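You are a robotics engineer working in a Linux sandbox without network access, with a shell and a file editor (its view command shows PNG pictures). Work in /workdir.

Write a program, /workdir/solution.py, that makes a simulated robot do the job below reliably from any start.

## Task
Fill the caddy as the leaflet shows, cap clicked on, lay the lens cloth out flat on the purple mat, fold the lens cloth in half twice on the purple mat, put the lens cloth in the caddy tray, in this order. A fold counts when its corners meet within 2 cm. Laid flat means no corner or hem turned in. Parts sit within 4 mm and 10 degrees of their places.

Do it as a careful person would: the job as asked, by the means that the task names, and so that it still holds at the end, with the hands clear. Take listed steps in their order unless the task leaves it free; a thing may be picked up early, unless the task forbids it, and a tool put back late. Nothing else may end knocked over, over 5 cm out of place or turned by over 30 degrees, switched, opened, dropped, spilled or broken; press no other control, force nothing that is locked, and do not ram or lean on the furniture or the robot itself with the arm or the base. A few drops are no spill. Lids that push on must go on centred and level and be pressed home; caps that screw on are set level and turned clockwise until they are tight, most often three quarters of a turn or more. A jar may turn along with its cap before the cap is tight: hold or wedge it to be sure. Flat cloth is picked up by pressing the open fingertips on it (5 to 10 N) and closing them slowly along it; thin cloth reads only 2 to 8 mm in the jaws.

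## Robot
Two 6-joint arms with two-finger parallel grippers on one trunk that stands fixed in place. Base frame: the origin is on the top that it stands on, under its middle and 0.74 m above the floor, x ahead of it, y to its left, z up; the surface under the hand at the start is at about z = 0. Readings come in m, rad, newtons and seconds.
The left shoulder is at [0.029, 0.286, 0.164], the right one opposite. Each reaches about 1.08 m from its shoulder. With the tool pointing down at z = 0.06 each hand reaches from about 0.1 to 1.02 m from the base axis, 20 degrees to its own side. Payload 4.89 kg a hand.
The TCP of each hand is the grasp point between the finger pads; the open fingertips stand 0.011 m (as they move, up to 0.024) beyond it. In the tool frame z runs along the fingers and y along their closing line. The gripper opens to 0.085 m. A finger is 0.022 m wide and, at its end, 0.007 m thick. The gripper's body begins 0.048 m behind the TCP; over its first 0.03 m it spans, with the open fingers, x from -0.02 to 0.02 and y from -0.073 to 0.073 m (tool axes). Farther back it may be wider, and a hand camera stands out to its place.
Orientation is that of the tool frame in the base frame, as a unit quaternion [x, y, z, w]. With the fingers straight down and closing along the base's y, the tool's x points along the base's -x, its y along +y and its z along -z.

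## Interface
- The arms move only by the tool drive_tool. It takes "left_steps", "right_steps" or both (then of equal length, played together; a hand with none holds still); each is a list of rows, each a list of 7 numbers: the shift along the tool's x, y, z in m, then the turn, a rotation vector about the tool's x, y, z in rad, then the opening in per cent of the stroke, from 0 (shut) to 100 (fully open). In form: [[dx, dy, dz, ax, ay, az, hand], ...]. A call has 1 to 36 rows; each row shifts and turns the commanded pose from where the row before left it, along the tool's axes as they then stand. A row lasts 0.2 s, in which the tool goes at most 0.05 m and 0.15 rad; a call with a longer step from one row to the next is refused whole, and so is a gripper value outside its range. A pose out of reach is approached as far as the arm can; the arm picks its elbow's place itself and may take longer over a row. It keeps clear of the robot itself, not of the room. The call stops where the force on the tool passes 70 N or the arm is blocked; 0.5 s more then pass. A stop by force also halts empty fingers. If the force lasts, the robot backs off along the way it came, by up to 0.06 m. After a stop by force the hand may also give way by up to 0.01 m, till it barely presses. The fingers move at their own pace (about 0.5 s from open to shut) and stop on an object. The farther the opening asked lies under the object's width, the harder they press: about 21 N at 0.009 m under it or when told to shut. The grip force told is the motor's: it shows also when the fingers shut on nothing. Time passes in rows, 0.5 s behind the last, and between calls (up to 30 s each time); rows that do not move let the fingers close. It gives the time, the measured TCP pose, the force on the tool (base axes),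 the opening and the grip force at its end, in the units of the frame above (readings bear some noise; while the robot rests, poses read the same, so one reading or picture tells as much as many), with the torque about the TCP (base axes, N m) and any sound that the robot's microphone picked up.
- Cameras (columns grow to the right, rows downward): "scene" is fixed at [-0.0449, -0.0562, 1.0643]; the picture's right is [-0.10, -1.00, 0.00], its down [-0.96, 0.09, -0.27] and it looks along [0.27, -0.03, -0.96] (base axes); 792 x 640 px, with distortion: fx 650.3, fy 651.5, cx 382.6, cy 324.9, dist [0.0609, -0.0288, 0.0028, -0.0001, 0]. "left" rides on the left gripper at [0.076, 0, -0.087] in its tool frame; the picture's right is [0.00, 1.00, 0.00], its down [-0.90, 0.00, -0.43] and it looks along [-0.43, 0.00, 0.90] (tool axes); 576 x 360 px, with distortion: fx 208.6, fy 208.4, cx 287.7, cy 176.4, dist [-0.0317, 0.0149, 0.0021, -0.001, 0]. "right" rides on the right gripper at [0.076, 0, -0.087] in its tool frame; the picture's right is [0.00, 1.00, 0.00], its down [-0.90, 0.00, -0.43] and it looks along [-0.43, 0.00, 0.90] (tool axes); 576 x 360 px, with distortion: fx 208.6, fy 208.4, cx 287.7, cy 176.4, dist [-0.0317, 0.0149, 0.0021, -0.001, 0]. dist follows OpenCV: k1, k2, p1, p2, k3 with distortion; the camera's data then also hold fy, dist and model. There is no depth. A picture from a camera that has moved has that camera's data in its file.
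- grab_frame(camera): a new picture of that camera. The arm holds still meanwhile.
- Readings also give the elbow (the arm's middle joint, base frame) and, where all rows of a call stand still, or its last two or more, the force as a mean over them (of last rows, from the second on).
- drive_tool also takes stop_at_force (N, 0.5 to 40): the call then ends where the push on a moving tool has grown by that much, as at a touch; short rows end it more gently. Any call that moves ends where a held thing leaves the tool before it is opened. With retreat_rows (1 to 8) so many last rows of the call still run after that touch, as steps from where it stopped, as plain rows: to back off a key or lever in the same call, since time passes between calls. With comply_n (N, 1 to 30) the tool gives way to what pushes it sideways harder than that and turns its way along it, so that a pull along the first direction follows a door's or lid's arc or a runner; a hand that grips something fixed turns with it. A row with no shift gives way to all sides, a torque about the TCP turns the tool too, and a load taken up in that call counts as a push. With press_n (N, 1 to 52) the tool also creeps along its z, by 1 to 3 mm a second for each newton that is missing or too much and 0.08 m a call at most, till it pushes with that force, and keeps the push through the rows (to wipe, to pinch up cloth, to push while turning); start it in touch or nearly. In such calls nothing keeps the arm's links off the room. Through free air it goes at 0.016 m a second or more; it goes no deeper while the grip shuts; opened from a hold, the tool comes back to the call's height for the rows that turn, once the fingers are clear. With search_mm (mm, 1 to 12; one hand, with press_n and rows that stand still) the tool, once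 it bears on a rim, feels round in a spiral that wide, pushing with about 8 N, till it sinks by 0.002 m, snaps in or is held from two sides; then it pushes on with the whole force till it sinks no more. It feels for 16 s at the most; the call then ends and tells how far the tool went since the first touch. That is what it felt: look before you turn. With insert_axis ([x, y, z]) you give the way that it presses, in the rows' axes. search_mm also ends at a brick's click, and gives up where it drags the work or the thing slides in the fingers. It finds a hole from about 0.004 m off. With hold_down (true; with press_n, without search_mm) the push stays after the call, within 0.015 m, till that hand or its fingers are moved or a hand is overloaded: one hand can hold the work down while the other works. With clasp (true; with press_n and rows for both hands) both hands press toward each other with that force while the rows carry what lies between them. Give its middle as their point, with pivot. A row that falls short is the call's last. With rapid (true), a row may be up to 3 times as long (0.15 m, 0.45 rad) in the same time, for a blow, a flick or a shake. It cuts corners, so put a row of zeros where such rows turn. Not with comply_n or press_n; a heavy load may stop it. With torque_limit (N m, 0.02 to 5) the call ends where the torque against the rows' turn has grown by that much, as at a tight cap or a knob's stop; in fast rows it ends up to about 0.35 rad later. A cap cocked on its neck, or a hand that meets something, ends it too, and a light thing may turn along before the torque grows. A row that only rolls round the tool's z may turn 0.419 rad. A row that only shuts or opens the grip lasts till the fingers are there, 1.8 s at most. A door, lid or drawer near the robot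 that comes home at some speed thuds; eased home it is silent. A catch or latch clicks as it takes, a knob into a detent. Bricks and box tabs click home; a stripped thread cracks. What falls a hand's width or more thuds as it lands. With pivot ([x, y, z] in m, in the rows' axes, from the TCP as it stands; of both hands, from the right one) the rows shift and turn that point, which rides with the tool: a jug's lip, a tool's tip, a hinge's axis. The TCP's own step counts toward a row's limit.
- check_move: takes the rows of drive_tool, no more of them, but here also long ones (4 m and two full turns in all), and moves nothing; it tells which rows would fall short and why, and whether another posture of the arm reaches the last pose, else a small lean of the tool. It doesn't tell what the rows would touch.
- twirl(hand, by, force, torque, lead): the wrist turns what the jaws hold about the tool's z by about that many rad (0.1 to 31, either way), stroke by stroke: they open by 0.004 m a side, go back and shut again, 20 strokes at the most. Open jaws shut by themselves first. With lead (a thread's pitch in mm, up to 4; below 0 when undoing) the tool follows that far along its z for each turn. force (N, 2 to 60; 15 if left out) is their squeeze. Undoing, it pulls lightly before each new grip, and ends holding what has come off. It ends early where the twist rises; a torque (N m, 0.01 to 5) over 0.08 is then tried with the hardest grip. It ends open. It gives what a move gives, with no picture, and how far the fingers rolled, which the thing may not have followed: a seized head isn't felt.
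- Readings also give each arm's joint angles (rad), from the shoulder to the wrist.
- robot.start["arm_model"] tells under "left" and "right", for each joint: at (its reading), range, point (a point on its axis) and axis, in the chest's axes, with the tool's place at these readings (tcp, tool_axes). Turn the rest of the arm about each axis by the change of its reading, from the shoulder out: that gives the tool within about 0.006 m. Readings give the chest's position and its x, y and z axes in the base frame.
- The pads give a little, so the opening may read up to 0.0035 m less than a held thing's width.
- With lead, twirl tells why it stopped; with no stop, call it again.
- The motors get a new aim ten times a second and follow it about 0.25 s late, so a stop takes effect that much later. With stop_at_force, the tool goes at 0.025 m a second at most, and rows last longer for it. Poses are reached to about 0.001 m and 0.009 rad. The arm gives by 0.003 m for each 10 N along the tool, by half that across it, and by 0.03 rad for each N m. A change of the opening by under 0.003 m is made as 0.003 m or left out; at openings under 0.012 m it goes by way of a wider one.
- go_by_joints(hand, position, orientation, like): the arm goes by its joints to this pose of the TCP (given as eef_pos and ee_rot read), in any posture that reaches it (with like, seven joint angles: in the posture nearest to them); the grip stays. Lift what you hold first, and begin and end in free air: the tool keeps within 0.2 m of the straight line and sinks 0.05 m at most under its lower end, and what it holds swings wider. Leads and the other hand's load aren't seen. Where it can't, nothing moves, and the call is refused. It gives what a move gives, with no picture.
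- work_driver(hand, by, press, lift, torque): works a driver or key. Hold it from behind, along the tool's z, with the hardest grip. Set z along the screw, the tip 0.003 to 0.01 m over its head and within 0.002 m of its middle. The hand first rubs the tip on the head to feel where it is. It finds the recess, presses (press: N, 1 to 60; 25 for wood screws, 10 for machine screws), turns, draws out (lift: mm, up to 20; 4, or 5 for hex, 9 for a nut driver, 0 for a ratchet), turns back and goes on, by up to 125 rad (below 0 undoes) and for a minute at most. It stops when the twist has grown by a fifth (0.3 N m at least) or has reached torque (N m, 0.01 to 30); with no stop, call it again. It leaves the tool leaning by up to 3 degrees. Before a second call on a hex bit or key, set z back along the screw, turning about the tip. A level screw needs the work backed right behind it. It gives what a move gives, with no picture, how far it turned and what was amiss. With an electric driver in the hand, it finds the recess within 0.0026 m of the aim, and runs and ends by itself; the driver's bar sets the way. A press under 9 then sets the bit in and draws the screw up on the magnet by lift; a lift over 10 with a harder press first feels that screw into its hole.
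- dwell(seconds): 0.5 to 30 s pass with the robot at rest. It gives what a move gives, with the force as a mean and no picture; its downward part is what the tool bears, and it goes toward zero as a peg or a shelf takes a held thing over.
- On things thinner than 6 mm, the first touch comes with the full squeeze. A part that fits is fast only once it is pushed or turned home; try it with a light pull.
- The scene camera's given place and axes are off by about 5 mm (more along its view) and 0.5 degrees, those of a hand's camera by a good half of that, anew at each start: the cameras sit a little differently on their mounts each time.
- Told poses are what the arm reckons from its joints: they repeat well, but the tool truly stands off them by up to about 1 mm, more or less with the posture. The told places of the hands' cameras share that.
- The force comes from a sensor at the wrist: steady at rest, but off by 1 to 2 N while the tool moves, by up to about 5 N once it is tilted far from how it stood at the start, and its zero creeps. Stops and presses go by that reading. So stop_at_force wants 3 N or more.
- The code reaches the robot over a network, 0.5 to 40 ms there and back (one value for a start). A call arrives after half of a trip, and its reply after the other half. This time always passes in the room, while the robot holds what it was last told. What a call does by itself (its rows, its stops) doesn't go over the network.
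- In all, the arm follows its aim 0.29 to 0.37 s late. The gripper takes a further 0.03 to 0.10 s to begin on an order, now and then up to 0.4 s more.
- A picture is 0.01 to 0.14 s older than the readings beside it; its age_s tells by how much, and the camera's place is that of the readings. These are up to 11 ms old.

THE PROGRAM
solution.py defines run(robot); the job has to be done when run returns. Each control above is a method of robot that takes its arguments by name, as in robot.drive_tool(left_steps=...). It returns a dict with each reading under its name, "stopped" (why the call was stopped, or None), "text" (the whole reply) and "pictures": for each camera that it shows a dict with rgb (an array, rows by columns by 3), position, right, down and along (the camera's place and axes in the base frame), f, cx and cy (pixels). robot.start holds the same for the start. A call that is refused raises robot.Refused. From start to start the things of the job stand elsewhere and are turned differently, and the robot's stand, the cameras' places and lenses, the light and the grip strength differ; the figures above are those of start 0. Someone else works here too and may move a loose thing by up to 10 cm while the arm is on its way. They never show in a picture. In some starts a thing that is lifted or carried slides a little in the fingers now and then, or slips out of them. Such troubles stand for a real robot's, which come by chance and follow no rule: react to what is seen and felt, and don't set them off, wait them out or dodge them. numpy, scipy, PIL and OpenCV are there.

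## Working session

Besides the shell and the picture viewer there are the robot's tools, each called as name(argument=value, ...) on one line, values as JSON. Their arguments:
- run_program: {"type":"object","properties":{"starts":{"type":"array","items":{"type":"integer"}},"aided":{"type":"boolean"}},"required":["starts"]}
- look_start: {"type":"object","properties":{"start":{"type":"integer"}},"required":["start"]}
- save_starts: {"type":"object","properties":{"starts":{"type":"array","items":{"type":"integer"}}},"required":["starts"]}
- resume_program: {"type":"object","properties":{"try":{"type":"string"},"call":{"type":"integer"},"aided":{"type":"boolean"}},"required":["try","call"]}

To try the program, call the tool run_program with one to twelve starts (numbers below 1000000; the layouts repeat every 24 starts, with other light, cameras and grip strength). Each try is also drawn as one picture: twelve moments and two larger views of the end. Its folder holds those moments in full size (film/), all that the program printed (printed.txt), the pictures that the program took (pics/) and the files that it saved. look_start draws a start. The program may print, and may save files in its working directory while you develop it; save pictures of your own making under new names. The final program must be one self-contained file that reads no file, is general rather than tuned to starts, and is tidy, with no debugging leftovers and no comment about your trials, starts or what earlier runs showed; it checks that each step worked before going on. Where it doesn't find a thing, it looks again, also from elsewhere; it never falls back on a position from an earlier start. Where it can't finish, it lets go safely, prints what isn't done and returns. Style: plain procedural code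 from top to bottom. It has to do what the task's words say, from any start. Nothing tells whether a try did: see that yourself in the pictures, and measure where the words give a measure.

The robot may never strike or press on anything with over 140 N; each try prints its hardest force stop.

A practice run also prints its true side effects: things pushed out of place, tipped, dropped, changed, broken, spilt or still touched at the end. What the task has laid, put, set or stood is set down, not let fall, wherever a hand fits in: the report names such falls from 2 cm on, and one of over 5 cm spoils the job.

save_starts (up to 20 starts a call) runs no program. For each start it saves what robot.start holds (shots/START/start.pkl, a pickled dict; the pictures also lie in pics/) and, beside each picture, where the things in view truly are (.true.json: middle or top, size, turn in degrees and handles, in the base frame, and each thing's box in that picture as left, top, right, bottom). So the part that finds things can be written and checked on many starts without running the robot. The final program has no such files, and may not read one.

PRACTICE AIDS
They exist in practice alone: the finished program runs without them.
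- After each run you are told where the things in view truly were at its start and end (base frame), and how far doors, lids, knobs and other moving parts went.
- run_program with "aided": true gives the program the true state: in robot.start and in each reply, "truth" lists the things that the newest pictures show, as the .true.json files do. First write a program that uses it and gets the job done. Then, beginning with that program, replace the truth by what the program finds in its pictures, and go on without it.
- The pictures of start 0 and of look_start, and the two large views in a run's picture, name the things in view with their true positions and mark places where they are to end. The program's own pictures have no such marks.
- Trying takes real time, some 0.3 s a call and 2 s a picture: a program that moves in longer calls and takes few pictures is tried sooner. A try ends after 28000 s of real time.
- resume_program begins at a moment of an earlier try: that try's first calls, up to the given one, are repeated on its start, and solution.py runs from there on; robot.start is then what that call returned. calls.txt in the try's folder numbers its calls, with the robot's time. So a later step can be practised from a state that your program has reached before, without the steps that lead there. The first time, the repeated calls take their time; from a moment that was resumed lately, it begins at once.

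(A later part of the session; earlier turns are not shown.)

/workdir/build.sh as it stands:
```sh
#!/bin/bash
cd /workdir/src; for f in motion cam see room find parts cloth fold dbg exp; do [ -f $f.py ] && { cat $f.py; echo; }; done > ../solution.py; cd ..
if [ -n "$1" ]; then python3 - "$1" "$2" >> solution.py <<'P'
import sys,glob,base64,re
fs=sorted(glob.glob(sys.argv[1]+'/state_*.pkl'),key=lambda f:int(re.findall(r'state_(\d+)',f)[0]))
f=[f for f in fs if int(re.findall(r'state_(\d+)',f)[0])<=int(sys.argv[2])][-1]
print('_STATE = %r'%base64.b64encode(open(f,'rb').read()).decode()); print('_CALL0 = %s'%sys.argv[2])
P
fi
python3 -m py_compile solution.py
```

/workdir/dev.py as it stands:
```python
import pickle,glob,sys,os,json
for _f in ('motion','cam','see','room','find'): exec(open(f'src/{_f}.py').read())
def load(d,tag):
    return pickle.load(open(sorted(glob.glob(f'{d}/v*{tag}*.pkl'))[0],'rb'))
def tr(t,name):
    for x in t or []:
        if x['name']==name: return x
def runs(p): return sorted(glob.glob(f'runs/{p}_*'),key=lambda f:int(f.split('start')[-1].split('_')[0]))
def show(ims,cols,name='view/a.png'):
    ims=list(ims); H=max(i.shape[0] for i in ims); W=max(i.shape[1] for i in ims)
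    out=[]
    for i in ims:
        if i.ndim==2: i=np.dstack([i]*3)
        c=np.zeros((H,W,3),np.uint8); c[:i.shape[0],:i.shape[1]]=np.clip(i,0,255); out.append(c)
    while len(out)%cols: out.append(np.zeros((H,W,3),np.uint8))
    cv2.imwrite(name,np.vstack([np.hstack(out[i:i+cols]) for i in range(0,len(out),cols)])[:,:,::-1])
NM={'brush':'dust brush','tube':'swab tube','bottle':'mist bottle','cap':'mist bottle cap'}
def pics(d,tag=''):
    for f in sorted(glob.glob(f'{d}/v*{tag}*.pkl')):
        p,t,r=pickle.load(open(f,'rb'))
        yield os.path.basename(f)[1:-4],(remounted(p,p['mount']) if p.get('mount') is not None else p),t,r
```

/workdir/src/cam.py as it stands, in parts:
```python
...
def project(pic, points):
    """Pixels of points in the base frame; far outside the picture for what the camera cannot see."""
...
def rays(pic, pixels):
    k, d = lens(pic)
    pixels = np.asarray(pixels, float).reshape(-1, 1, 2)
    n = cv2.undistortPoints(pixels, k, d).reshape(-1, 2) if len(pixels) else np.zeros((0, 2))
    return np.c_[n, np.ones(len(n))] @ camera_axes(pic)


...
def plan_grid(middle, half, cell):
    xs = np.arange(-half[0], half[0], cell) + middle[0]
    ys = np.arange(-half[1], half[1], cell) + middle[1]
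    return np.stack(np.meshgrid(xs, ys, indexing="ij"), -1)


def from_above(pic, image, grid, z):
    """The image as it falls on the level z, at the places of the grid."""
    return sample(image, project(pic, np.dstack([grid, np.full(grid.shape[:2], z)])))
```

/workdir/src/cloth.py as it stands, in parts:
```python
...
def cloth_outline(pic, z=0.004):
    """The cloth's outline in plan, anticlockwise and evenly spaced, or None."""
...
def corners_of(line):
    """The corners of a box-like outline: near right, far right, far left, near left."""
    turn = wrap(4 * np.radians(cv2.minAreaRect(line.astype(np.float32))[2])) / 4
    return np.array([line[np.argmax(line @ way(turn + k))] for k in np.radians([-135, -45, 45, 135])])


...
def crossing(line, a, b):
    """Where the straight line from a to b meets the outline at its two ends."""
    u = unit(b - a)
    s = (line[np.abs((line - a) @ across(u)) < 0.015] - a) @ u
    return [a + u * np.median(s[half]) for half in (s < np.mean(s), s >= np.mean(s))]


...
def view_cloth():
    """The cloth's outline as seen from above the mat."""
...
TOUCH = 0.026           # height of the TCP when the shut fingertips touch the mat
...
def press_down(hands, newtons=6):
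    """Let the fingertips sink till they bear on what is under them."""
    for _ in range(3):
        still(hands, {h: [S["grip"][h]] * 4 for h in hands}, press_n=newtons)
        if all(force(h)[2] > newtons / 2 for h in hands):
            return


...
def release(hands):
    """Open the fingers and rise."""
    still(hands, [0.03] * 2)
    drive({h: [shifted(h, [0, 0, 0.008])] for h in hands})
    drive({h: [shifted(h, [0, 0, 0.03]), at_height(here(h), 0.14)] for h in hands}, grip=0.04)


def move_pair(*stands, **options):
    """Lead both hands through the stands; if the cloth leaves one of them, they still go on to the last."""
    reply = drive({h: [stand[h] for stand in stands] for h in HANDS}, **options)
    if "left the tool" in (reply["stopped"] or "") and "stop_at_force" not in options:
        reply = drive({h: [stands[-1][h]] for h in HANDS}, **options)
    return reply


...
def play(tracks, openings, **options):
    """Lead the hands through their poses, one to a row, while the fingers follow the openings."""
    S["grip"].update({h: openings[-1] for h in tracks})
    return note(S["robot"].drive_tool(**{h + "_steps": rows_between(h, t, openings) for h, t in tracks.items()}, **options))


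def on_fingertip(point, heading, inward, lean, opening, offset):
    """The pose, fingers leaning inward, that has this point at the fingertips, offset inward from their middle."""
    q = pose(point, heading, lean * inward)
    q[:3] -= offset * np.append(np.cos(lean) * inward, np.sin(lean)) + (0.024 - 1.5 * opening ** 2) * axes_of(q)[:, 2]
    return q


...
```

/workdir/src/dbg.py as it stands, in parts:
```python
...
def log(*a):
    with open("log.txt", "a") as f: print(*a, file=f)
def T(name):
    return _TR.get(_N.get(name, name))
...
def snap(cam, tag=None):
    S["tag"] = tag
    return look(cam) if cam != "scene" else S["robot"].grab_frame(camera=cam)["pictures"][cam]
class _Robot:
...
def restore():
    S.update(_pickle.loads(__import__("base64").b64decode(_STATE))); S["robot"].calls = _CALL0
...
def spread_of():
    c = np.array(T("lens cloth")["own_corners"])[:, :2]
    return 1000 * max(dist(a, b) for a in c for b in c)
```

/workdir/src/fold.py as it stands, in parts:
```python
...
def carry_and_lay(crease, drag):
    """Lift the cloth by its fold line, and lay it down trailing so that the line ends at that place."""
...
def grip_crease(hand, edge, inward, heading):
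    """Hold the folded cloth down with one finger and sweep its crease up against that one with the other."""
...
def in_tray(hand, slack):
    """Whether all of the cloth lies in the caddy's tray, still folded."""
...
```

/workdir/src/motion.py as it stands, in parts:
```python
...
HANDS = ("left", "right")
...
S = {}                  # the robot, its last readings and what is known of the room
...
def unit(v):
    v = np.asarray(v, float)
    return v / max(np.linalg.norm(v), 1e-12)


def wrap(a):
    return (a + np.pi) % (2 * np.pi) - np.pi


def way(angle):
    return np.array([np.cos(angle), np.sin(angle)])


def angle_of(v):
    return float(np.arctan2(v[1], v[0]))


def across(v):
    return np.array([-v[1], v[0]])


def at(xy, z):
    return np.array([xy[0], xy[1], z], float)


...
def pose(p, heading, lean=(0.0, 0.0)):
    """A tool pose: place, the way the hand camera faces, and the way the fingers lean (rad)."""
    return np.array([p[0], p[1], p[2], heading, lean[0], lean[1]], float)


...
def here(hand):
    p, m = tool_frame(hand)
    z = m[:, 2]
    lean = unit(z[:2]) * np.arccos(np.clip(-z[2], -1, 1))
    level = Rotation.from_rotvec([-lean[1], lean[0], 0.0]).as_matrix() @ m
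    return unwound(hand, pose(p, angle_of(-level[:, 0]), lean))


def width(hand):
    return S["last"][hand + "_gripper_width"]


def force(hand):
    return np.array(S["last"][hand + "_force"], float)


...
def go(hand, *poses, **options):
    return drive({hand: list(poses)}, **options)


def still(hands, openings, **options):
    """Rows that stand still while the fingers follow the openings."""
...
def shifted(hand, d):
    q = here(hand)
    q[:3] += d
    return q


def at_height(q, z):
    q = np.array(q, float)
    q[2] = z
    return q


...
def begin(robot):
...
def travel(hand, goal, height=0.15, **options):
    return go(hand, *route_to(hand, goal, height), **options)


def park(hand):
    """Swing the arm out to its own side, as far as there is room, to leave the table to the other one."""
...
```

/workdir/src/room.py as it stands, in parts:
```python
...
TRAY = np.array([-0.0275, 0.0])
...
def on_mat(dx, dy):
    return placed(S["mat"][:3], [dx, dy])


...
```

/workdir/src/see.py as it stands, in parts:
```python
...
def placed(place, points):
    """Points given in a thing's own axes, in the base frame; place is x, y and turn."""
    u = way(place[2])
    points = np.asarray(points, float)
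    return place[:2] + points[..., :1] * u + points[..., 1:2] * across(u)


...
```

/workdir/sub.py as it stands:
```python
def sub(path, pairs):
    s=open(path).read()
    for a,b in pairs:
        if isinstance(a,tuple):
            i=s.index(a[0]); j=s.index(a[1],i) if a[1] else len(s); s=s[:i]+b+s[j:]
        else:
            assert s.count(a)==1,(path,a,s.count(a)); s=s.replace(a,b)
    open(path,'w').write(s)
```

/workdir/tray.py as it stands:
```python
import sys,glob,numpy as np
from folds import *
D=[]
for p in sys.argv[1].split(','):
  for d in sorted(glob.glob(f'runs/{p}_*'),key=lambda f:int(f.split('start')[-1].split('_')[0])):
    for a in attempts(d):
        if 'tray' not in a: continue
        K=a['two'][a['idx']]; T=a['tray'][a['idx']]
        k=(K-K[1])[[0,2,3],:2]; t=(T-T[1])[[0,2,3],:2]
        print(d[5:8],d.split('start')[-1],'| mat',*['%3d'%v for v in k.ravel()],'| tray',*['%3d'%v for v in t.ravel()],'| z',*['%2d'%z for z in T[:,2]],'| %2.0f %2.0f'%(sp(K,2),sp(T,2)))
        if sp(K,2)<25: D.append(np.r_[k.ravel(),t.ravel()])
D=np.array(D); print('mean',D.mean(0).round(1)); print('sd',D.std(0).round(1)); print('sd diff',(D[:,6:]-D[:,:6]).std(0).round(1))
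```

```bash
cd /workdir && cat > /tmp/g4.py <<'E'
exec(open('dev.py').read())
ims=[]
for s in (56,71,76,79,70,68):
    n,p,t,r=list(pics(f'runs/039_start{s}','in_tray'))[-1]
    c=np.array(tr(t,'lens cloth')['own_corners']); m=np.array(tr(t,'lens cloth')['centre'])
    g=plan_grid(m[:2],(0.11,0.11),0.0004)
    im=from_above(p,p['rgb'],g,0.015).copy()
    for q in c:
        u=project(p,q[None]); ry=rays(p,u)[0]; h=p['position']+ry*(0.015-p['position'][2])/ry[2]
        i=((h[:2]-g[0,0])/0.0004).astype(int); cv2.circle(im,(int(i[1]),int(i[0])),3,(255,0,0),-1)
    ims.append(im[::-1,::-1])
show(ims,3)
E
python3 /tmp/g4.py
```

```text
(no output)
```

View /workdir/view/a.png

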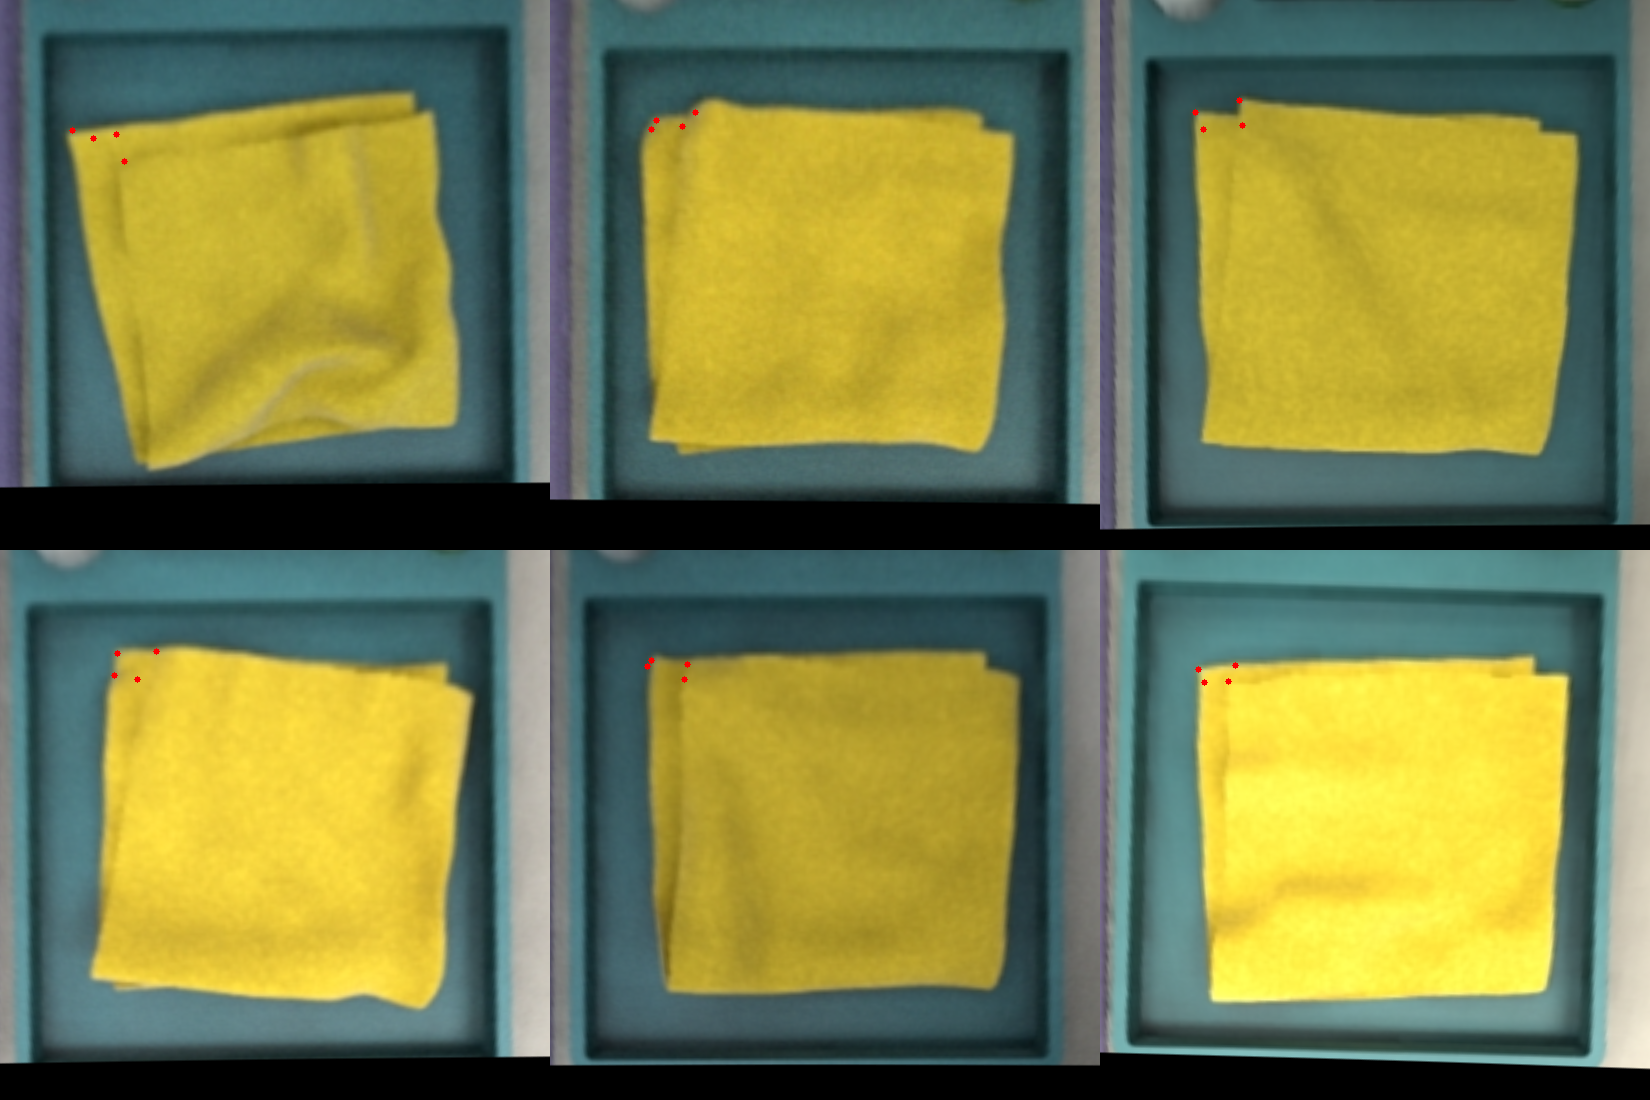

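```bash
cd /workdir; grep -E "^\[(held|laid|quarter|gripped|tray)" runs/039_start76/log.txt | cut -c1-170; cat > src/exp.py <<'E'
def rel(tag):
    K = 1000 * np.array(T("lens cloth")["own_corners"])
    if "idx" not in S:
        raise SystemExit
    K = K[S["idx"]]
    log("%-8s" % tag, "#%d" % S["robot"].calls, "hand", np.round(1000 * here("right")[:3]).astype(int), " | ".join("%3.0f %3.0f" % tuple(k[:2]) for k in (K - K[1])[[0, 2, 3]]), "z", np.round(K[:, 2]).astype(int), "%.0f" % spread_of(), "top %.0f" % (1000 * T("lens cloth")["top_z"]))
def index_corners():
    K = np.array(T("lens cloth")["own_corners"]); o = np.argsort(K[:, 1])
    S["idx"] = [*o[2:][np.argsort(K[o[2:], 0])], *o[:2][np.argsort(K[o[:2], 0])][::-1]]
def run(robot):
    begin(_Robot(robot)); restore()
    S["cloth_log"] = True
    index_corners()
    carry_and_lay(on_mat(-0.02, -0.06), way(S["mat"][2] - np.pi / 2))
    view_cloth(); rel("laid")
    line = cloth_outline(S["above"], 0.007)
    c = corners_of(line)
    edge, far = crossing(line, (c[0] + c[1]) / 2, (c[2] + c[3]) / 2)
    inward = unit(far - edge)
    tray, along = placed(S["caddy"], TRAY), way(S["caddy"][2] + np.pi / 2)
    hand, flip = "right", 0
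    heading, final = angle_of(-across(inward)) + np.pi * flip, S["caddy"][2] + np.pi * flip
    route = [pose([*(edge - 0.02 * inward), 0.06], heading), pose([*(tray + 0.11 * along), 0.075], final), pose([*(tray + 0.05 * along), 0.071], final), pose([*(tray + 0.0 * along), 0.068], final),
                 pose([*(tray - 0.05 * along), 0.065], final), pose([*(tray - 0.058 * along), TOUCH + 0.008], final)]
    park("left")
    grip_crease(hand, edge, inward, heading); rel("gripped"); snap("right", "t")
    for q in route:
        go(hand, q, step=0.012); rel("via"); snap("right", "t")
    still([hand], [0.03] * 2); rel("open"); snap("right", "t")
    release([hand]); rel("released")
    in_tray(hand, 0.0)
E
./build.sh runs/039_start76 184
```

```text
[held] #158 t=254/542 l 327 110 46 h-1.6 w2.8 | r 331 -140 46 h-1.6 w2.8  C 210 -156 3, 454 -149 4, 450 127 3, 205 121 7 open 0.89 top 34
[laid] #160 t=261/564 l 254 104 31 h-1.6 w2.8 | r 255 -145 31 h-1.6 w2.8  C 378 -159 4, 380 -155 5, 379 120 5, 378 118 3 open 0.48 top 19
[held] #184 t=314/642 l 369 -16 46 h-3.1 w2.8 | r 252 -20 47 h0.0 w2.1  C 380 -139 4, 378 -128 5, 365 106 6, 373 106 3 open 0.46 top 43
[laid] #186 t=321/667 l 367 -100 33 h-3.1 w2.8 | r 252 -98 34 h-0.0 w2.3  C 358 20 8, 356 11 3, 366 24 11, 372 25 6 open 0.23 top 31
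[quarter] #191 t=329/684 l 406 340 300 h-1.6 w85.1 | r 319 -40 360 h0.0 w85.1  C 358 21 6, 356 11 3, 369 27 8, 372 25 3 open 0.24 top 30
[gripped] #207 t=375/750 l 300 -94 48 h-3.2 w2.1  C 357 22 6, 356 11 3, 371 27 7, 373 27 3 open 0.22 top 40
[tray] #213 t=392/806 l 330 -333 200 h0.0 w85.1  C 338 -261 9, 341 -276 5, 349 -276 12, 343 -259 15 open 0.27 top 23
```

resume_program(try="runs/039_start76", call=184, aided=true)

```text
start 76: the program ran to its end; ended at 363 s after 34 calls; force stops 0; side effects: none; picture: runs/041_start76/film.png
truly, at the start (base frame, m): dust brush middle [0.309, 0.276, 0.007], turned -20.0 degrees; swab tube middle [0.421, 0.169, 0.036], turned 30.0 degrees; mist bottle middle [0.323, 0.207, 0.05], turned 117.0 degrees; mist bottle cap middle [0.106, 0.075, 0.013], turned 49.0 degrees; lens cloth middle [0.071, 0.216, 0.016], its own corners [[0.171, 0.173, 0.001], [0.157, 0.248, 0.02], [0.004, 0.217, 0.001], [0.045, 0.117, 0.001]], 27% lying open; purple mat top [0.33, -0.04, 0.002], turned -90.0 degrees; caddy tray top [0.272, -0.332, 0.004], turned -90.0 degrees; leaflet middle [0.586, -0.383, 0.133], turned -92.0 degrees; cleaning caddy middle [0.3, -0.332, 0.01], turned -90.0 degrees; thumb nut middle [0.435, 0.44, 0.009], turned -90.0 degrees; top pad middle [0.37, 0.415, 0.006], turned -90.0 degrees; thumb nut middle [0.435, 0.492, 0.009], turned -90.0 degrees
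truly, at the end (base frame, m): dust brush middle [0.394, -0.336, 0.023], turned -90.0 degrees; swab tube middle [0.395, -0.406, 0.04], turned -15.0 degrees; mist bottle middle [0.395, -0.257, 0.054], turned 57.0 degrees; mist bottle cap middle [0.395, -0.257, 0.094], turned -27.0 degrees; lens cloth middle [0.272, -0.289, 0.014], its own corners [[0.332, -0.222, 0.033], [0.336, -0.234, 0.025], [0.34, -0.233, 0.031], [0.334, -0.219, 0.036]], 27% lying open; purple mat top [0.33, -0.04, 0.002], turned -90.0 degrees; caddy tray top [0.272, -0.332, 0.004], turned -90.0 degrees; cleaning caddy middle [0.3, -0.332, 0.01], turned -90.0 degrees; leaflet middle [0.586, -0.383, 0.133], turned -92.0 degrees
```

```bash
cd /workdir; grep -v "^\[" runs/041_start76/log.txt | cut -c1-170; grep "^\[" runs/041_start76/log.txt | cut -c1-60; cat > /tmp/g5.py <<'E'
exec(open('dev.py').read())
ims=[p['rgb'] for n,p,t,r in pics(sys.argv[1],sys.argv[2])]
show(ims,3)
E
python3 /tmp/g5.py runs/041_start76 "_t"
```

```text
   area 0.238 lacks [139, 198, 145, 138, 197, 138] blunt [1, 5, 1, 1]
laid     #191 hand [319 -39 359]  -5   0 | -10  -3 |  -9 -19 z [6 3 3 3] 21 top 30
gripped  #198 hand [301 -96  50]  -5   0 | -11  -4 | -10 -21 z [5 3 3 3] 23 top 39
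via      #200 hand [ 300 -130   60]   3 -13 |  -9  -4 |  -5 -18 z [6 3 4 3] 19 top 48
via      #202 hand [ 272 -222   74]   2 -14 |  -7  -5 |  -5 -19 z [8 3 3 3] 20 top 62
via      #204 hand [ 271 -282   71]   3 -13 |  -6  -5 |  -3 -18 z [7 3 3 3] 18 top 59
via      #206 hand [ 272 -331   68]   6 -15 |  -3  -3 |   2 -17 z [31 31 28 24] 17 top 56
via      #208 hand [ 272 -336   68]   6 -15 |  -2  -4 |   2 -17 z [31 33 30 24] 17 top 56
via      #210 hand [ 272 -336   68]   6 -15 |  -3  -4 |   2 -17 z [31 33 30 24] 17 top 56
open     #212 hand [ 272 -336   68]   6 -14 |  -2  -3 |   2 -15 z [31 36 33 25] 15 top 41
released #216 hand [ 272 -336  139]   6 -14 |  -2  -3 |   2 -15 z [31 36 33 25] 15 top 41
caddy [ 0.2992 -0.3318  0.003 ] 0.43 1.00
SPREAD 15.2
[hang] #185 t=317/619 l 367 70 170 h-3.1 w2.8 | r 250 69 170
[laid] #186 t=321/640 l 368 -100 32 h-3.1 w2.8 | r 252 -100 
[view] #191 t=329/663 l 408 340 300 h-1.6 w85.1 | r 319 -39 
[gripped] #198 t=348/696 r 301 -96 50 h-0.0 w2.3  C 361 24 3
[tray] #218 t=363/751 r 329 -332 200 h0.0 w85.1  C 332 -222 
```

View /workdir/view/a.png

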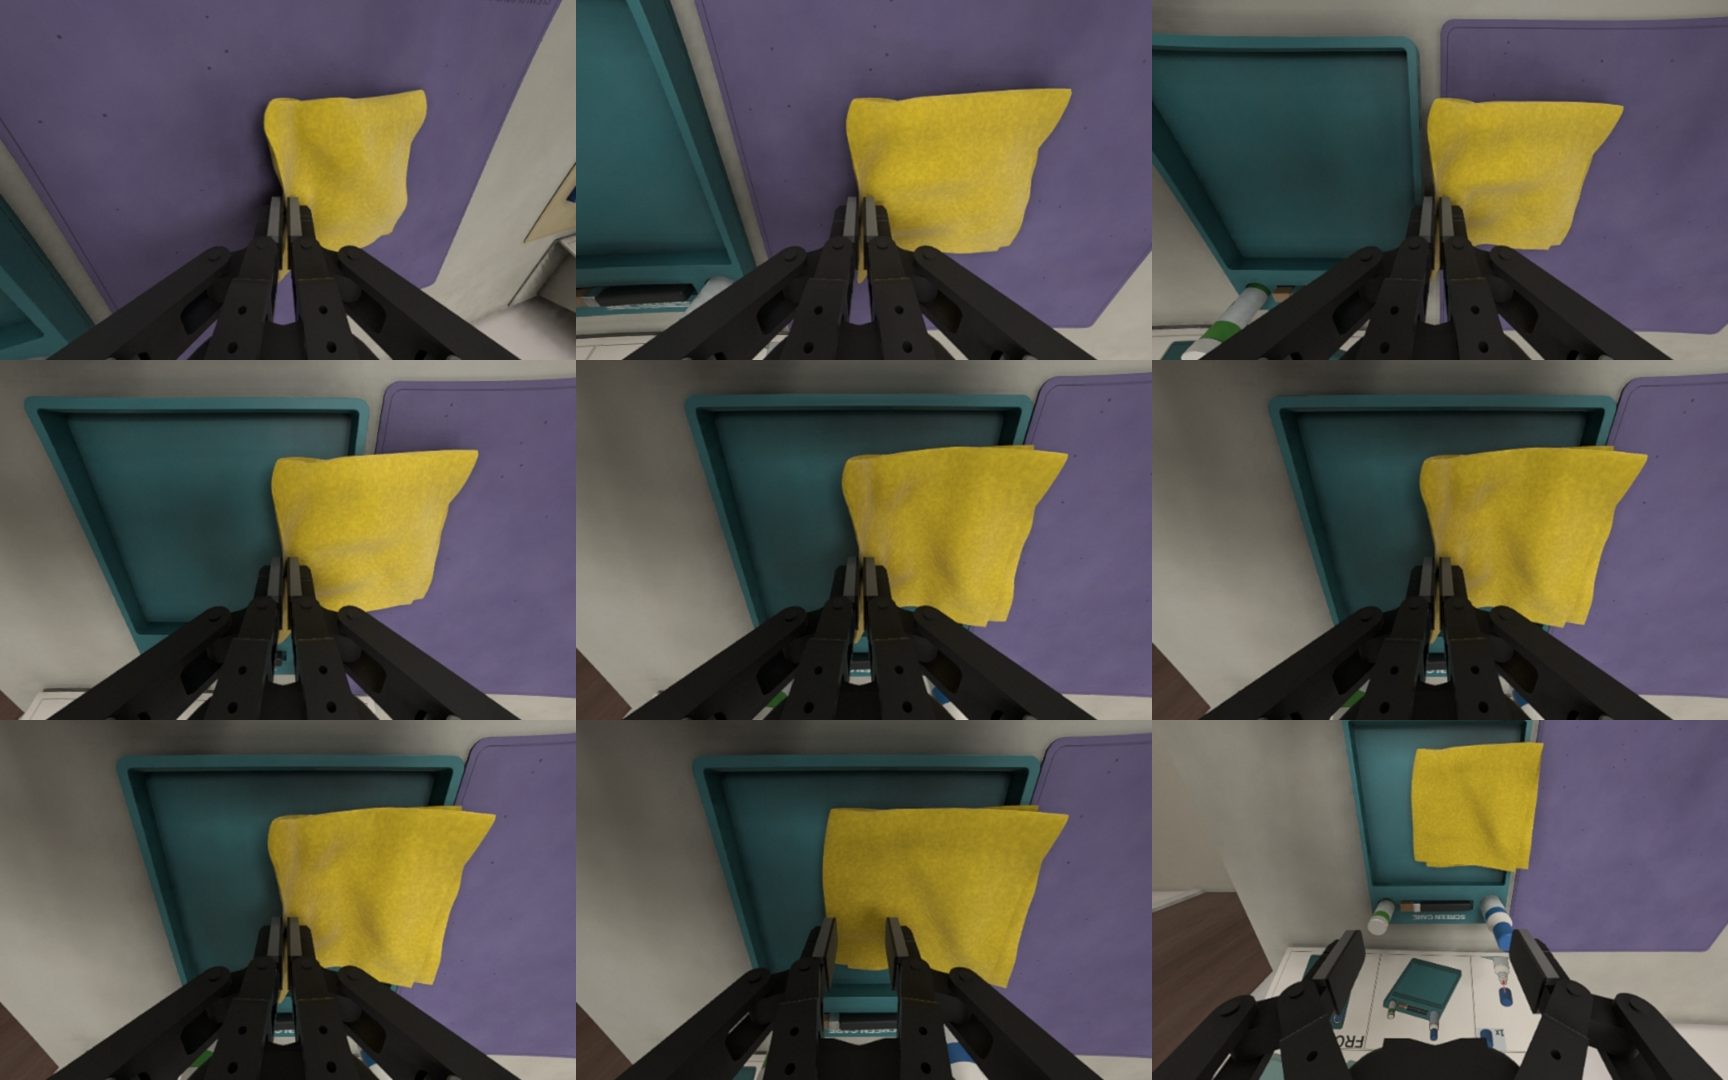

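```bash
cd /workdir && python3 - <<'E'
s=open('src/exp.py').read()
head=s[:s.index('def run(robot)')]
open('exp_head.py','w').write(head)
open('src/exp.py','w').write(head+'''
def grip_v(hand, edge, inward, heading, depth, first=0.036):
    def stand(z, opening):
        lean = min(0.3, np.arcsin(0.005 / (opening + 0.007)))
        return on_fingertip(at(edge + depth * inward, z), heading, inward, lean, opening, opening / 2)
    travel(hand, stand(0.016, first), 0.1, grip=first)
    press_down([hand], 4)
    z = here(hand)[2] - stand(0.0, first)[2]
    openings = [*np.arange(first, 0.0119, -0.004), 0.012]
    play({hand: [stand(z, opening) for opening in openings[1:]]}, openings[:-1])
    go(hand, stand(z, 0.006), grip=0.0, hold=1)
    go(hand, shifted(hand, [0, 0, 0.02]), hold=1)
    log("z %.1f w %.1f" % (1000 * z, 1000 * width(hand)))
def stroke(hand, spot, shift, heading, newtons=3):
    q = pose([*spot, TOUCH + 0.012], heading)
    travel(hand, q, 0.1, grip=0.03)
    press_down([hand], newtons)
    go(hand, shifted(hand, [*shift, 0.0]), step=0.004, press_n=newtons)
    go(hand, shifted(hand, [0, 0, 0.008]), shifted(hand, [0, 0, 0.05]))
def run(robot):
    begin(_Robot(robot)); restore()
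    S["cloth_log"] = True
    S["idx"] = pickle_idx
    for depth in DEPTHS:
        view_cloth(); rel("before")
        line = cloth_outline(S["above"], 0.007)
        c = corners_of(line)
        edge, far = crossing(line, (c[0] + c[1]) / 2, (c[2] + c[3]) / 2)
        inward = unit(far - edge)
        heading = angle_of(-across(inward))
        grip_v("right", edge, inward, heading, depth); rel("grip %.0f" % (1000 * depth))
        go("right", pose([*(edge - 0.02 * inward), 0.06], heading), pose([*(edge - 0.03 * inward), 0.06], heading), pose([*(edge - 0.035 * inward), 0.034], heading), step=0.012); rel("pulled")
        release(["right"]); rel("released")
        view_cloth()
        c = corners_of(cloth_outline(S["above"], 0.007))
        stroke("right", c[2] - [0.04, 0.04], 0.012 * inward, 1.57); rel("stroked")
DEPTHS = (0.014, 0.019)
pickle_idx = [2, 3, 0, 1]
''')
E
grep -E "^\[(hang|view)" runs/041_start76/log.txt | cut -c60-200; grep "^\[held" runs/039_start76/log.txt | tail -1; ./build.sh runs/041_start76 191
```

```text
0 h-0.0 w2.1  C 378 59 20, 372 46 34, 365 93 26, 376 88 21 open 0.12 top 161
 359 h0.0 w85.1  C 361 23 3, 362 7 3, 366 26 6, 371 26 3 open 0.25 top 30
[held] #184 t=314/642 l 369 -16 46 h-3.1 w2.8 | r 252 -20 47 h0.0 w2.1  C 380 -139 4, 378 -128 5, 365 106 6, 373 106 3 open 0.46 top 43
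```

resume_program(try="runs/041_start76", call=191, aided=true)

```text
start 76: the program ran to its end; ended at 393 s after 38 calls; force stops 0; side effects: none; picture: runs/042_start76/film.png
truly, at the start (base frame, m): dust brush middle [0.309, 0.276, 0.007], turned -20.0 degrees; swab tube middle [0.421, 0.169, 0.036], turned 30.0 degrees; mist bottle middle [0.323, 0.207, 0.05], turned 117.0 degrees; mist bottle cap middle [0.106, 0.075, 0.013], turned 49.0 degrees; lens cloth middle [0.071, 0.216, 0.016], its own corners [[0.171, 0.173, 0.001], [0.157, 0.248, 0.02], [0.004, 0.217, 0.001], [0.045, 0.117, 0.001]], 27% lying open; purple mat top [0.33, -0.04, 0.002], turned -90.0 degrees; caddy tray top [0.272, -0.332, 0.004], turned -90.0 degrees; leaflet middle [0.586, -0.383, 0.133], turned -92.0 degrees; cleaning caddy middle [0.3, -0.332, 0.01], turned -90.0 degrees; thumb nut middle [0.435, 0.44, 0.009], turned -90.0 degrees; top pad middle [0.37, 0.415, 0.006], turned -90.0 degrees; thumb nut middle [0.435, 0.492, 0.009], turned -90.0 degrees
truly, at the end (base frame, m): dust brush middle [0.394, -0.336, 0.023], turned -90.0 degrees; swab tube middle [0.395, -0.406, 0.04], turned -15.0 degrees; mist bottle middle [0.395, -0.257, 0.054], turned 57.0 degrees; mist bottle cap middle [0.395, -0.257, 0.094], turned -27.0 degrees; lens cloth middle [0.299, -0.121, 0.009], its own corners [[0.349, -0.046, 0.005], [0.358, -0.064, 0.003], [0.361, -0.055, 0.008], [0.356, -0.041, 0.005]], 27% lying open; purple mat top [0.33, -0.04, 0.002], turned -90.0 degrees; caddy tray top [0.272, -0.332, 0.004], turned -90.0 degrees; cleaning caddy middle [0.3, -0.332, 0.01], turned -90.0 degrees; pressure plate middle [0.245, 0.43, 0.02], turned -90.0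 degrees; leaflet middle [0.587, 0.63, 0.133], turned -90.0 degrees; leaflet middle [0.586, -0.383, 0.133], turned -92.0 degrees
```

```bash
cd /workdir; grep -v -E "^(\[|   area)" runs/042_start76/log.txt | cut -c1-170
```

```text
before   #193 hand [318 -40 360]  -5   0 | -10  -3 |  -9 -19 z [6 3 3 3] 21 top 30
z 9.7 w 2.3
grip 14  #200 hand [ 300 -106   52]  -3  -7 | -10  -4 |  -9 -20 z [5 3 3 3] 22 top 40
pulled   #201 hand [ 299 -146   34]   3 -16 |  -6  -4 |  -3 -18 z [8 5 5 3] 18 top 26
released #204 hand [ 299 -146  140]   4 -15 |  -6  -3 |  -3 -18 z [7 5 5 3] 18 top 25
stroked  #210 hand [318 -39  85]   4 -13 |  -8  -5 |  -3 -22 z [7 4 4 3] 22 top 23
before   #212 hand [319 -39 361]   4 -13 |  -8  -5 |  -3 -22 z [7 4 4 3] 22 top 23
z 10.4 w 2.1
grip 19  #219 hand [ 297 -143   52]   4 -13 |  -8  -5 |  -3 -22 z [7 4 4 3] 22 top 39
pulled   #220 hand [ 298 -186   34]   5 -17 |  -7  -5 |   0 -21 z [8 5 5 3] 21 top 23
released #223 hand [ 298 -186  140]   6 -17 |  -7  -5 |   0 -21 z [7 5 5 3] 21 top 23
stroked  #229 hand [312 -76  87]   5 -14 |  -7  -5 |   2 -23 z [8 5 5 3] 23 top 22
```

```bash
cd /workdir && python3 - <<'E'
from sub import sub
sub('src/exp.py',[('heading, depth); rel','heading, depth, depth + 0.014); snap("right", "t"); rel'),
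('''        view_cloth()
        c = corners_of(cloth_outline(S["above"], 0.007))
        stroke("right", c[2] - [0.04, 0.04], 0.012 * inward, 1.57); rel("stroked")
''',''),('DEPTHS = (0.014, 0.019)','DEPTHS = (0.036, 0.046)')])
E
./build.sh runs/041_start76 191
```

```text
(no output)
```

resume_program(try="runs/041_start76", call=191, aided=true)

```text
start 76: the program ran to its end; ended at 374 s after 28 calls; force stops 0; side effects: none; picture: runs/043_start76/film.png
truly, at the start (base frame, m): dust brush middle [0.309, 0.276, 0.007], turned -20.0 degrees; swab tube middle [0.421, 0.169, 0.036], turned 30.0 degrees; mist bottle middle [0.323, 0.207, 0.05], turned 117.0 degrees; mist bottle cap middle [0.106, 0.075, 0.013], turned 49.0 degrees; lens cloth middle [0.071, 0.216, 0.016], its own corners [[0.171, 0.173, 0.001], [0.157, 0.248, 0.02], [0.004, 0.217, 0.001], [0.045, 0.117, 0.001]], 27% lying open; purple mat top [0.33, -0.04, 0.002], turned -90.0 degrees; caddy tray top [0.272, -0.332, 0.004], turned -90.0 degrees; leaflet middle [0.586, -0.383, 0.133], turned -92.0 degrees; cleaning caddy middle [0.3, -0.332, 0.01], turned -90.0 degrees; thumb nut middle [0.435, 0.44, 0.009], turned -90.0 degrees; top pad middle [0.37, 0.415, 0.006], turned -90.0 degrees; thumb nut middle [0.435, 0.492, 0.009], turned -90.0 degrees
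truly, at the end (base frame, m): dust brush middle [0.394, -0.336, 0.023], turned -90.0 degrees; swab tube middle [0.395, -0.406, 0.04], turned -15.0 degrees; mist bottle middle [0.395, -0.257, 0.054], turned 57.0 degrees; mist bottle cap middle [0.395, -0.257, 0.094], turned -27.0 degrees; lens cloth middle [0.299, -0.142, 0.01], its own corners [[0.356, -0.063, 0.003], [0.36, -0.075, 0.003], [0.367, -0.091, 0.009], [0.36, -0.072, 0.008]], 25% lying open; purple mat top [0.33, -0.04, 0.002], turned -90.0 degrees; caddy tray top [0.272, -0.332, 0.004], turned -90.0 degrees; cleaning caddy middle [0.3, -0.332, 0.01], turned -90.0 degrees; top pad middle [0.37, 0.415, 0.006], turned -90.0 degrees; thumb nut middle [0.435, 0.44, 0.009], turned -90.0 degrees; thumb nut middle [0.435, 0.492, 0.009], turned -90.0 degrees; pressure plate middle [0.245, 0.43, 0.02], turned -90.0 degrees; leaflet middle [0.586, -0.383, 0.133], turned -92.0 degrees; new screen middle [0.37, 0.558, 0.01], turned -90.0 degrees; leaflet middle [0.587, 0.63, 0.133], turned -90.0 degrees; press base middle [0.25, 0.63, 0.035], turned -90.0 degrees
```

```bash
cd /workdir; grep -v -E "^(\[|   area)" runs/043_start76/log.txt | cut -c1-170
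```

```text
before   #193 hand [319 -40 360]  -5   0 | -10  -3 |  -9 -19 z [6 3 3 3] 21 top 30
z 10.0 w 2.1
grip 36  #201 hand [300 -84  52]  -4   2 | -11  -6 |  -9 -23 z [5 3 3 3] 25 top 42
pulled   #202 hand [ 300 -144   34]   5 -16 |  -8  -4 |  -3 -19 z [7 4 5 3] 19 top 25
released #205 hand [ 300 -144  140]   5 -16 |  -7  -4 |  -3 -19 z [7 4 4 3] 19 top 25
before   #207 hand [319 -39 360]   5 -16 |  -7  -4 |  -3 -19 z [7 4 4 3] 19 top 25
z 8.7 w 4.4
grip 46  #215 hand [ 295 -118   50]   5 -18 |  -8  -6 |  -4 -22 z [6 3 3 3] 22 top 41
pulled   #216 hand [ 296 -190   36]   7 -19 |  -4  10 |   1  -2 z [9 9 3 3] 31 top 40
released #219 hand [ 295 -189  139]   7 -19 |  -4   9 |   0  -3 z [9 8 3 3] 30 top 38
```

```bash
cd /workdir && python3 - <<'E'
from sub import sub
sub('src/exp.py',[(('def grip_v','def stroke'),'''def grip_v(hand, edge, inward, heading, depth, first=0.036):
    def stand(z, opening, step):
        lean = min(0.4, np.arcsin(min(1.0, step / (opening + 0.007))))
        return on_fingertip(at(edge + depth * inward, z), heading, inward, lean, opening, opening / 2)
    travel(hand, stand(0.014, first, 0.005), 0.1, grip=first)
    press_down([hand], 4)
    z = here(hand)[2] - stand(0.0, first, 0.005)[2]
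    openings = [first, *np.arange(first, 0.0119, -0.004), 0.012]
    play({hand: [stand(z - 0.0005, opening, z - 0.002) for opening in openings[1:]]}, openings[:-1])
    log("force", force(hand)); snap("right", "t")
    go(hand, stand(z - 0.0005, 0.006, z - 0.002), grip=0.0, hold=1)
    log("force", force(hand))
    go(hand, shifted(hand, [0, 0, 0.02]), hold=1)
    log("z %.1f w %.1f" % (1000 * z, 1000 * width(hand)))
'''),('DEPTHS = (0.036, 0.046)','DEPTHS = (0.026, 0.026)')])
E
./build.sh runs/041_start76 191
```

```text
(no output)
```

resume_program(try="runs/041_start76", call=191, aided=true)

```text
start 76: the program ran to its end; ended at 376 s after 30 calls; force stops 0; side effects: none; picture: runs/044_start76/film.png
truly, at the start (base frame, m): dust brush middle [0.309, 0.276, 0.007], turned -20.0 degrees; swab tube middle [0.421, 0.169, 0.036], turned 30.0 degrees; mist bottle middle [0.323, 0.207, 0.05], turned 117.0 degrees; mist bottle cap middle [0.106, 0.075, 0.013], turned 49.0 degrees; lens cloth middle [0.071, 0.216, 0.016], its own corners [[0.171, 0.173, 0.001], [0.157, 0.248, 0.02], [0.004, 0.217, 0.001], [0.045, 0.117, 0.001]], 27% lying open; purple mat top [0.33, -0.04, 0.002], turned -90.0 degrees; caddy tray top [0.272, -0.332, 0.004], turned -90.0 degrees; leaflet middle [0.586, -0.383, 0.133], turned -92.0 degrees; cleaning caddy middle [0.3, -0.332, 0.01], turned -90.0 degrees; thumb nut middle [0.435, 0.44, 0.009], turned -90.0 degrees; top pad middle [0.37, 0.415, 0.006], turned -90.0 degrees; thumb nut middle [0.435, 0.492, 0.009], turned -90.0 degrees
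truly, at the end (base frame, m): dust brush middle [0.394, -0.336, 0.023], turned -90.0 degrees; swab tube middle [0.395, -0.406, 0.04], turned -15.0 degrees; mist bottle middle [0.395, -0.257, 0.054], turned 57.0 degrees; mist bottle cap middle [0.395, -0.257, 0.094], turned -27.0 degrees; lens cloth middle [0.302, -0.141, 0.009], its own corners [[0.361, -0.07, 0.005], [0.363, -0.083, 0.003], [0.371, -0.083, 0.008], [0.366, -0.067, 0.005]], 27% lying open; purple mat top [0.33, -0.04, 0.002], turned -90.0 degrees; caddy tray top [0.272, -0.332, 0.004], turned -90.0 degrees; cleaning caddy middle [0.3, -0.332, 0.01], turned -90.0 degrees; top pad middle [0.37, 0.415, 0.006], turned -90.0 degrees; thumb nut middle [0.435, 0.44, 0.009], turned -90.0 degrees; thumb nut middle [0.435, 0.492, 0.009], turned -90.0 degrees; leaflet middle [0.586, -0.383, 0.133], turned -92.0 degrees; pressure plate middle [0.245, 0.43, 0.02], turned -90.0 degrees; new screen middle [0.37, 0.558, 0.01], turned -90.0 degrees; leaflet middle [0.587, 0.63, 0.133], turned -90.0 degrees; press base middle [0.25, 0.63, 0.035], turned -90.0 degrees
```

```bash
cd /workdir; grep -v -E "^(\[|   area)" runs/044_start76/log.txt | cut -c1-170; cat > /tmp/g5.py <<'E'
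exec(open('dev.py').read())
ims=[cv2.resize(p['rgb'][100:300,188:388],None,fx=2.4,fy=2.4,interpolation=cv2.INTER_CUBIC) for n,p,t,r in pics(sys.argv[1],'_t')]
show(ims,4)
E
python3 /tmp/g5.py runs/044_start76
```

```text
before   #193 hand [319 -40 360]  -5   0 | -10  -3 |  -9 -19 z [6 3 3 3] 21 top 30
force [ 1.3 -0.4  2.7]
force [-1.1 -1.9  7.1]
z 8.5 w 3.2
grip 26  #202 hand [301 -96  49]  -4  -3 | -11  -3 | -10 -20 z [5 3 3 3] 22 top 43
pulled   #203 hand [ 300 -145   36]   1 -14 |  -7  -3 |  -5 -17 z [8 5 5 3] 18 top 29
released #206 hand [ 300 -145  140]   2 -14 |  -7  -3 |  -5 -17 z [7 5 5 3] 18 top 24
before   #208 hand [320 -40 360]   2 -14 |  -7  -3 |  -5 -17 z [7 5 5 3] 18 top 24
force [ 1.1 -0.4  2. ]
force [ 0.5 -1.1  2.5]
z 7.9 w 2.1
grip 26  #217 hand [ 297 -152   48]   3 -13 |  -7  -4 |  -5 -19 z [7 3 3 3] 20 top 38
pulled   #218 hand [ 296 -202   35]   4 -17 |  -5  -3 |  -3 -16 z [9 6 6 3] 17 top 24
released #221 hand [ 294 -202  140]   5 -16 |  -5  -3 |  -3 -16 z [8 5 5 3] 17 top 23
```

View /workdir/view/a.png

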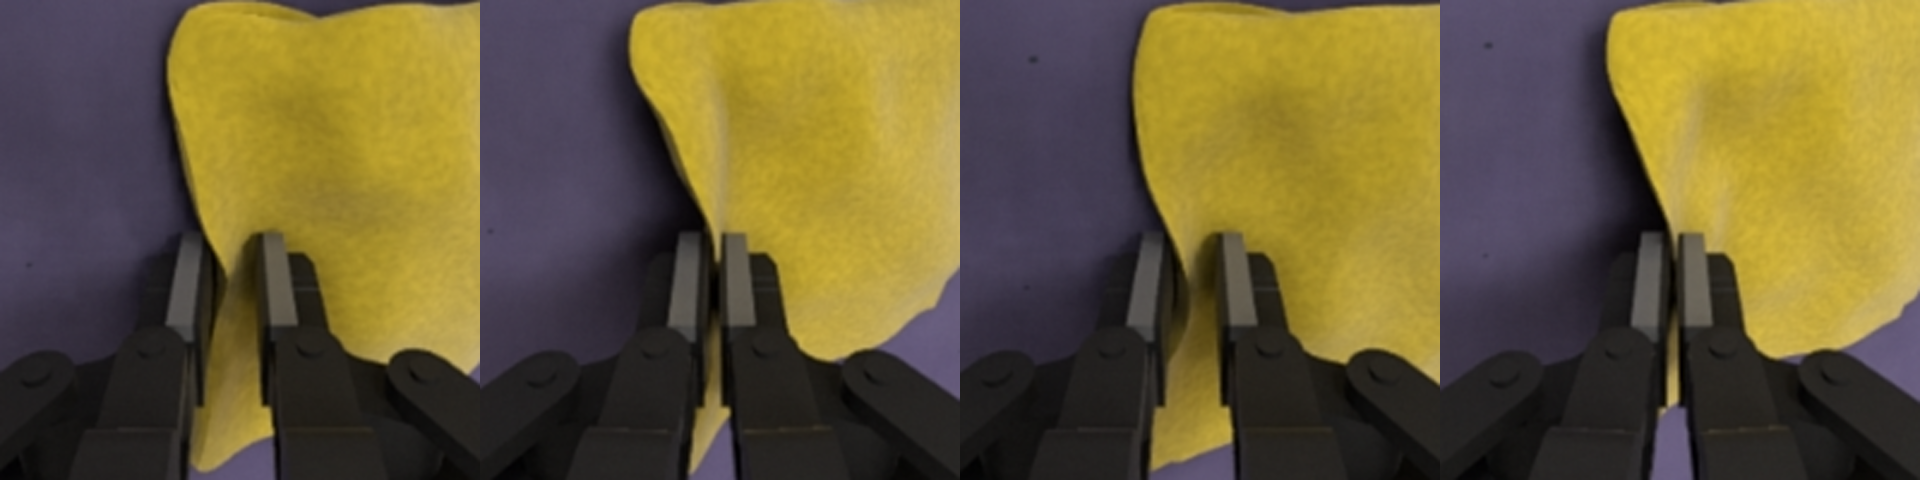

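```bash
cd /workdir; python3 - <<'E'
head=open('exp_head.py').read()
open('src/exp.py','w').write(head+'''
def lay_path(crease, drag, path, tag, step=0.015):
    held = S["held"]
    a, b = (q[:2] for q in held.values())
    turn = wrap(2 * (angle_of(across(drag)) - angle_of(a - b))) / 2
    spin = np.array([0, 0, turn])
    def stand(back, z, lean=0.0):
        return {h: pose([*(crease - back * drag + placed(spin, q[:2] - (a + b) / 2) + 0.024 * np.sin(lean) * drag), z - 0.024 * (1 - np.cos(lean))], q[3] + turn, placed(spin, q[4:]) - lean * drag)
                for h, q in held.items()}
    move_pair({h: at_height(here(h), 0.17) for h in HANDS}, stand(path[0][0], 0.17), step=0.02, hold=2)
    rel("hang " + tag)
    for p in path:
        move_pair(stand(*p), step=step)
        rel("  via")
A = [(0.24, 0.152), (0.15, 0.125), (0.06, 0.045), (0.04, 0.036), (0.0, 0.036)]
B = [(0.24, 0.152), (0.15, 0.125, 0.3), (0.06, 0.045, 0.7), (0.04, 0.036, 0.7), (0.0, 0.036, 0.7)]
def run(robot):
    begin(_Robot(robot)); restore()
    S["cloth_log"] = True
    index_corners(); S["held"] = {h: here(h) for h in HANDS}
    drag = way(S["mat"][2] - np.pi / 2)
    lay_path(on_mat(-0.02, -0.06), drag, A, "A")
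    snap("left", "t")
    lay_path(on_mat(-0.02, -0.04), drag, B, "B")
    snap("left", "t")
    release(HANDS); rel("released")
    view_cloth(); rel("before")
    line = cloth_outline(S["above"], 0.007)
    c = corners_of(line)
    edge, far = crossing(line, (c[0] + c[1]) / 2, (c[2] + c[3]) / 2)
    inward = unit(far - edge)
    heading = angle_of(-across(inward))
    grip_crease("right", edge, inward, heading); rel("grip")
    go("right", pose([*(edge - 0.02 * inward), 0.06], heading), pose([*(edge - 0.03 * inward), 0.06], heading), pose([*(edge - 0.035 * inward), 0.034], heading), step=0.012); rel("pulled")
    release(["right"]); rel("released")
''')
E
./build.sh runs/039_start76 184
```

```text
(no output)
```

resume_program(try="runs/039_start76", call=184, aided=true)

```text
start 76: the program ran to its end; ended at 364 s after 29 calls; force stops 0; side effects: none; picture: runs/045_start76/film.png
truly, at the start (base frame, m): dust brush middle [0.309, 0.276, 0.007], turned -20.0 degrees; swab tube middle [0.421, 0.169, 0.036], turned 30.0 degrees; mist bottle middle [0.323, 0.207, 0.05], turned 117.0 degrees; mist bottle cap middle [0.106, 0.075, 0.013], turned 49.0 degrees; lens cloth middle [0.071, 0.216, 0.016], its own corners [[0.171, 0.173, 0.001], [0.157, 0.248, 0.02], [0.004, 0.217, 0.001], [0.045, 0.117, 0.001]], 27% lying open; purple mat top [0.33, -0.04, 0.002], turned -90.0 degrees; caddy tray top [0.272, -0.332, 0.004], turned -90.0 degrees; leaflet middle [0.586, -0.383, 0.133], turned -92.0 degrees; cleaning caddy middle [0.3, -0.332, 0.01], turned -90.0 degrees; thumb nut middle [0.435, 0.44, 0.009], turned -90.0 degrees; top pad middle [0.37, 0.415, 0.006], turned -90.0 degrees; thumb nut middle [0.435, 0.492, 0.009], turned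 -90.0 degrees
truly, at the end (base frame, m): dust brush middle [0.394, -0.336, 0.023], turned -90.0 degrees; swab tube middle [0.395, -0.406, 0.04], turned -15.0 degrees; mist bottle middle [0.395, -0.257, 0.054], turned 57.0 degrees; mist bottle cap middle [0.395, -0.257, 0.094], turned -27.0 degrees; lens cloth middle [0.303, -0.019, 0.008], its own corners [[0.38, 0.042, 0.003], [0.369, 0.031, 0.003], [0.379, 0.022, 0.011], [0.378, 0.044, 0.004]], 27% lying open; purple mat top [0.33, -0.04, 0.002], turned -90.0 degrees; caddy tray top [0.272, -0.332, 0.004], turned -90.0 degrees; cleaning caddy middle [0.3, -0.332, 0.01], turned -90.0 degrees; top pad middle [0.37, 0.415, 0.006], turned -90.0 degrees; thumb nut middle [0.435, 0.44, 0.009], turned -90.0 degrees; thumb nut middle [0.435, 0.492, 0.009], turned -90.0 degrees; pressure plate middle [0.245, 0.43, 0.02], turned -90.0 degrees; thumb nut middle [0.435, 0.544, 0.009], turned -90.0 degrees; new screen middle [0.37, 0.558, 0.01], turned -90.0 degrees; thumb nut middle [0.435, 0.596, 0.009], turned -90.0 degrees; leaflet middle [0.587, 0.63, 0.133], turned -90.0 degrees
```

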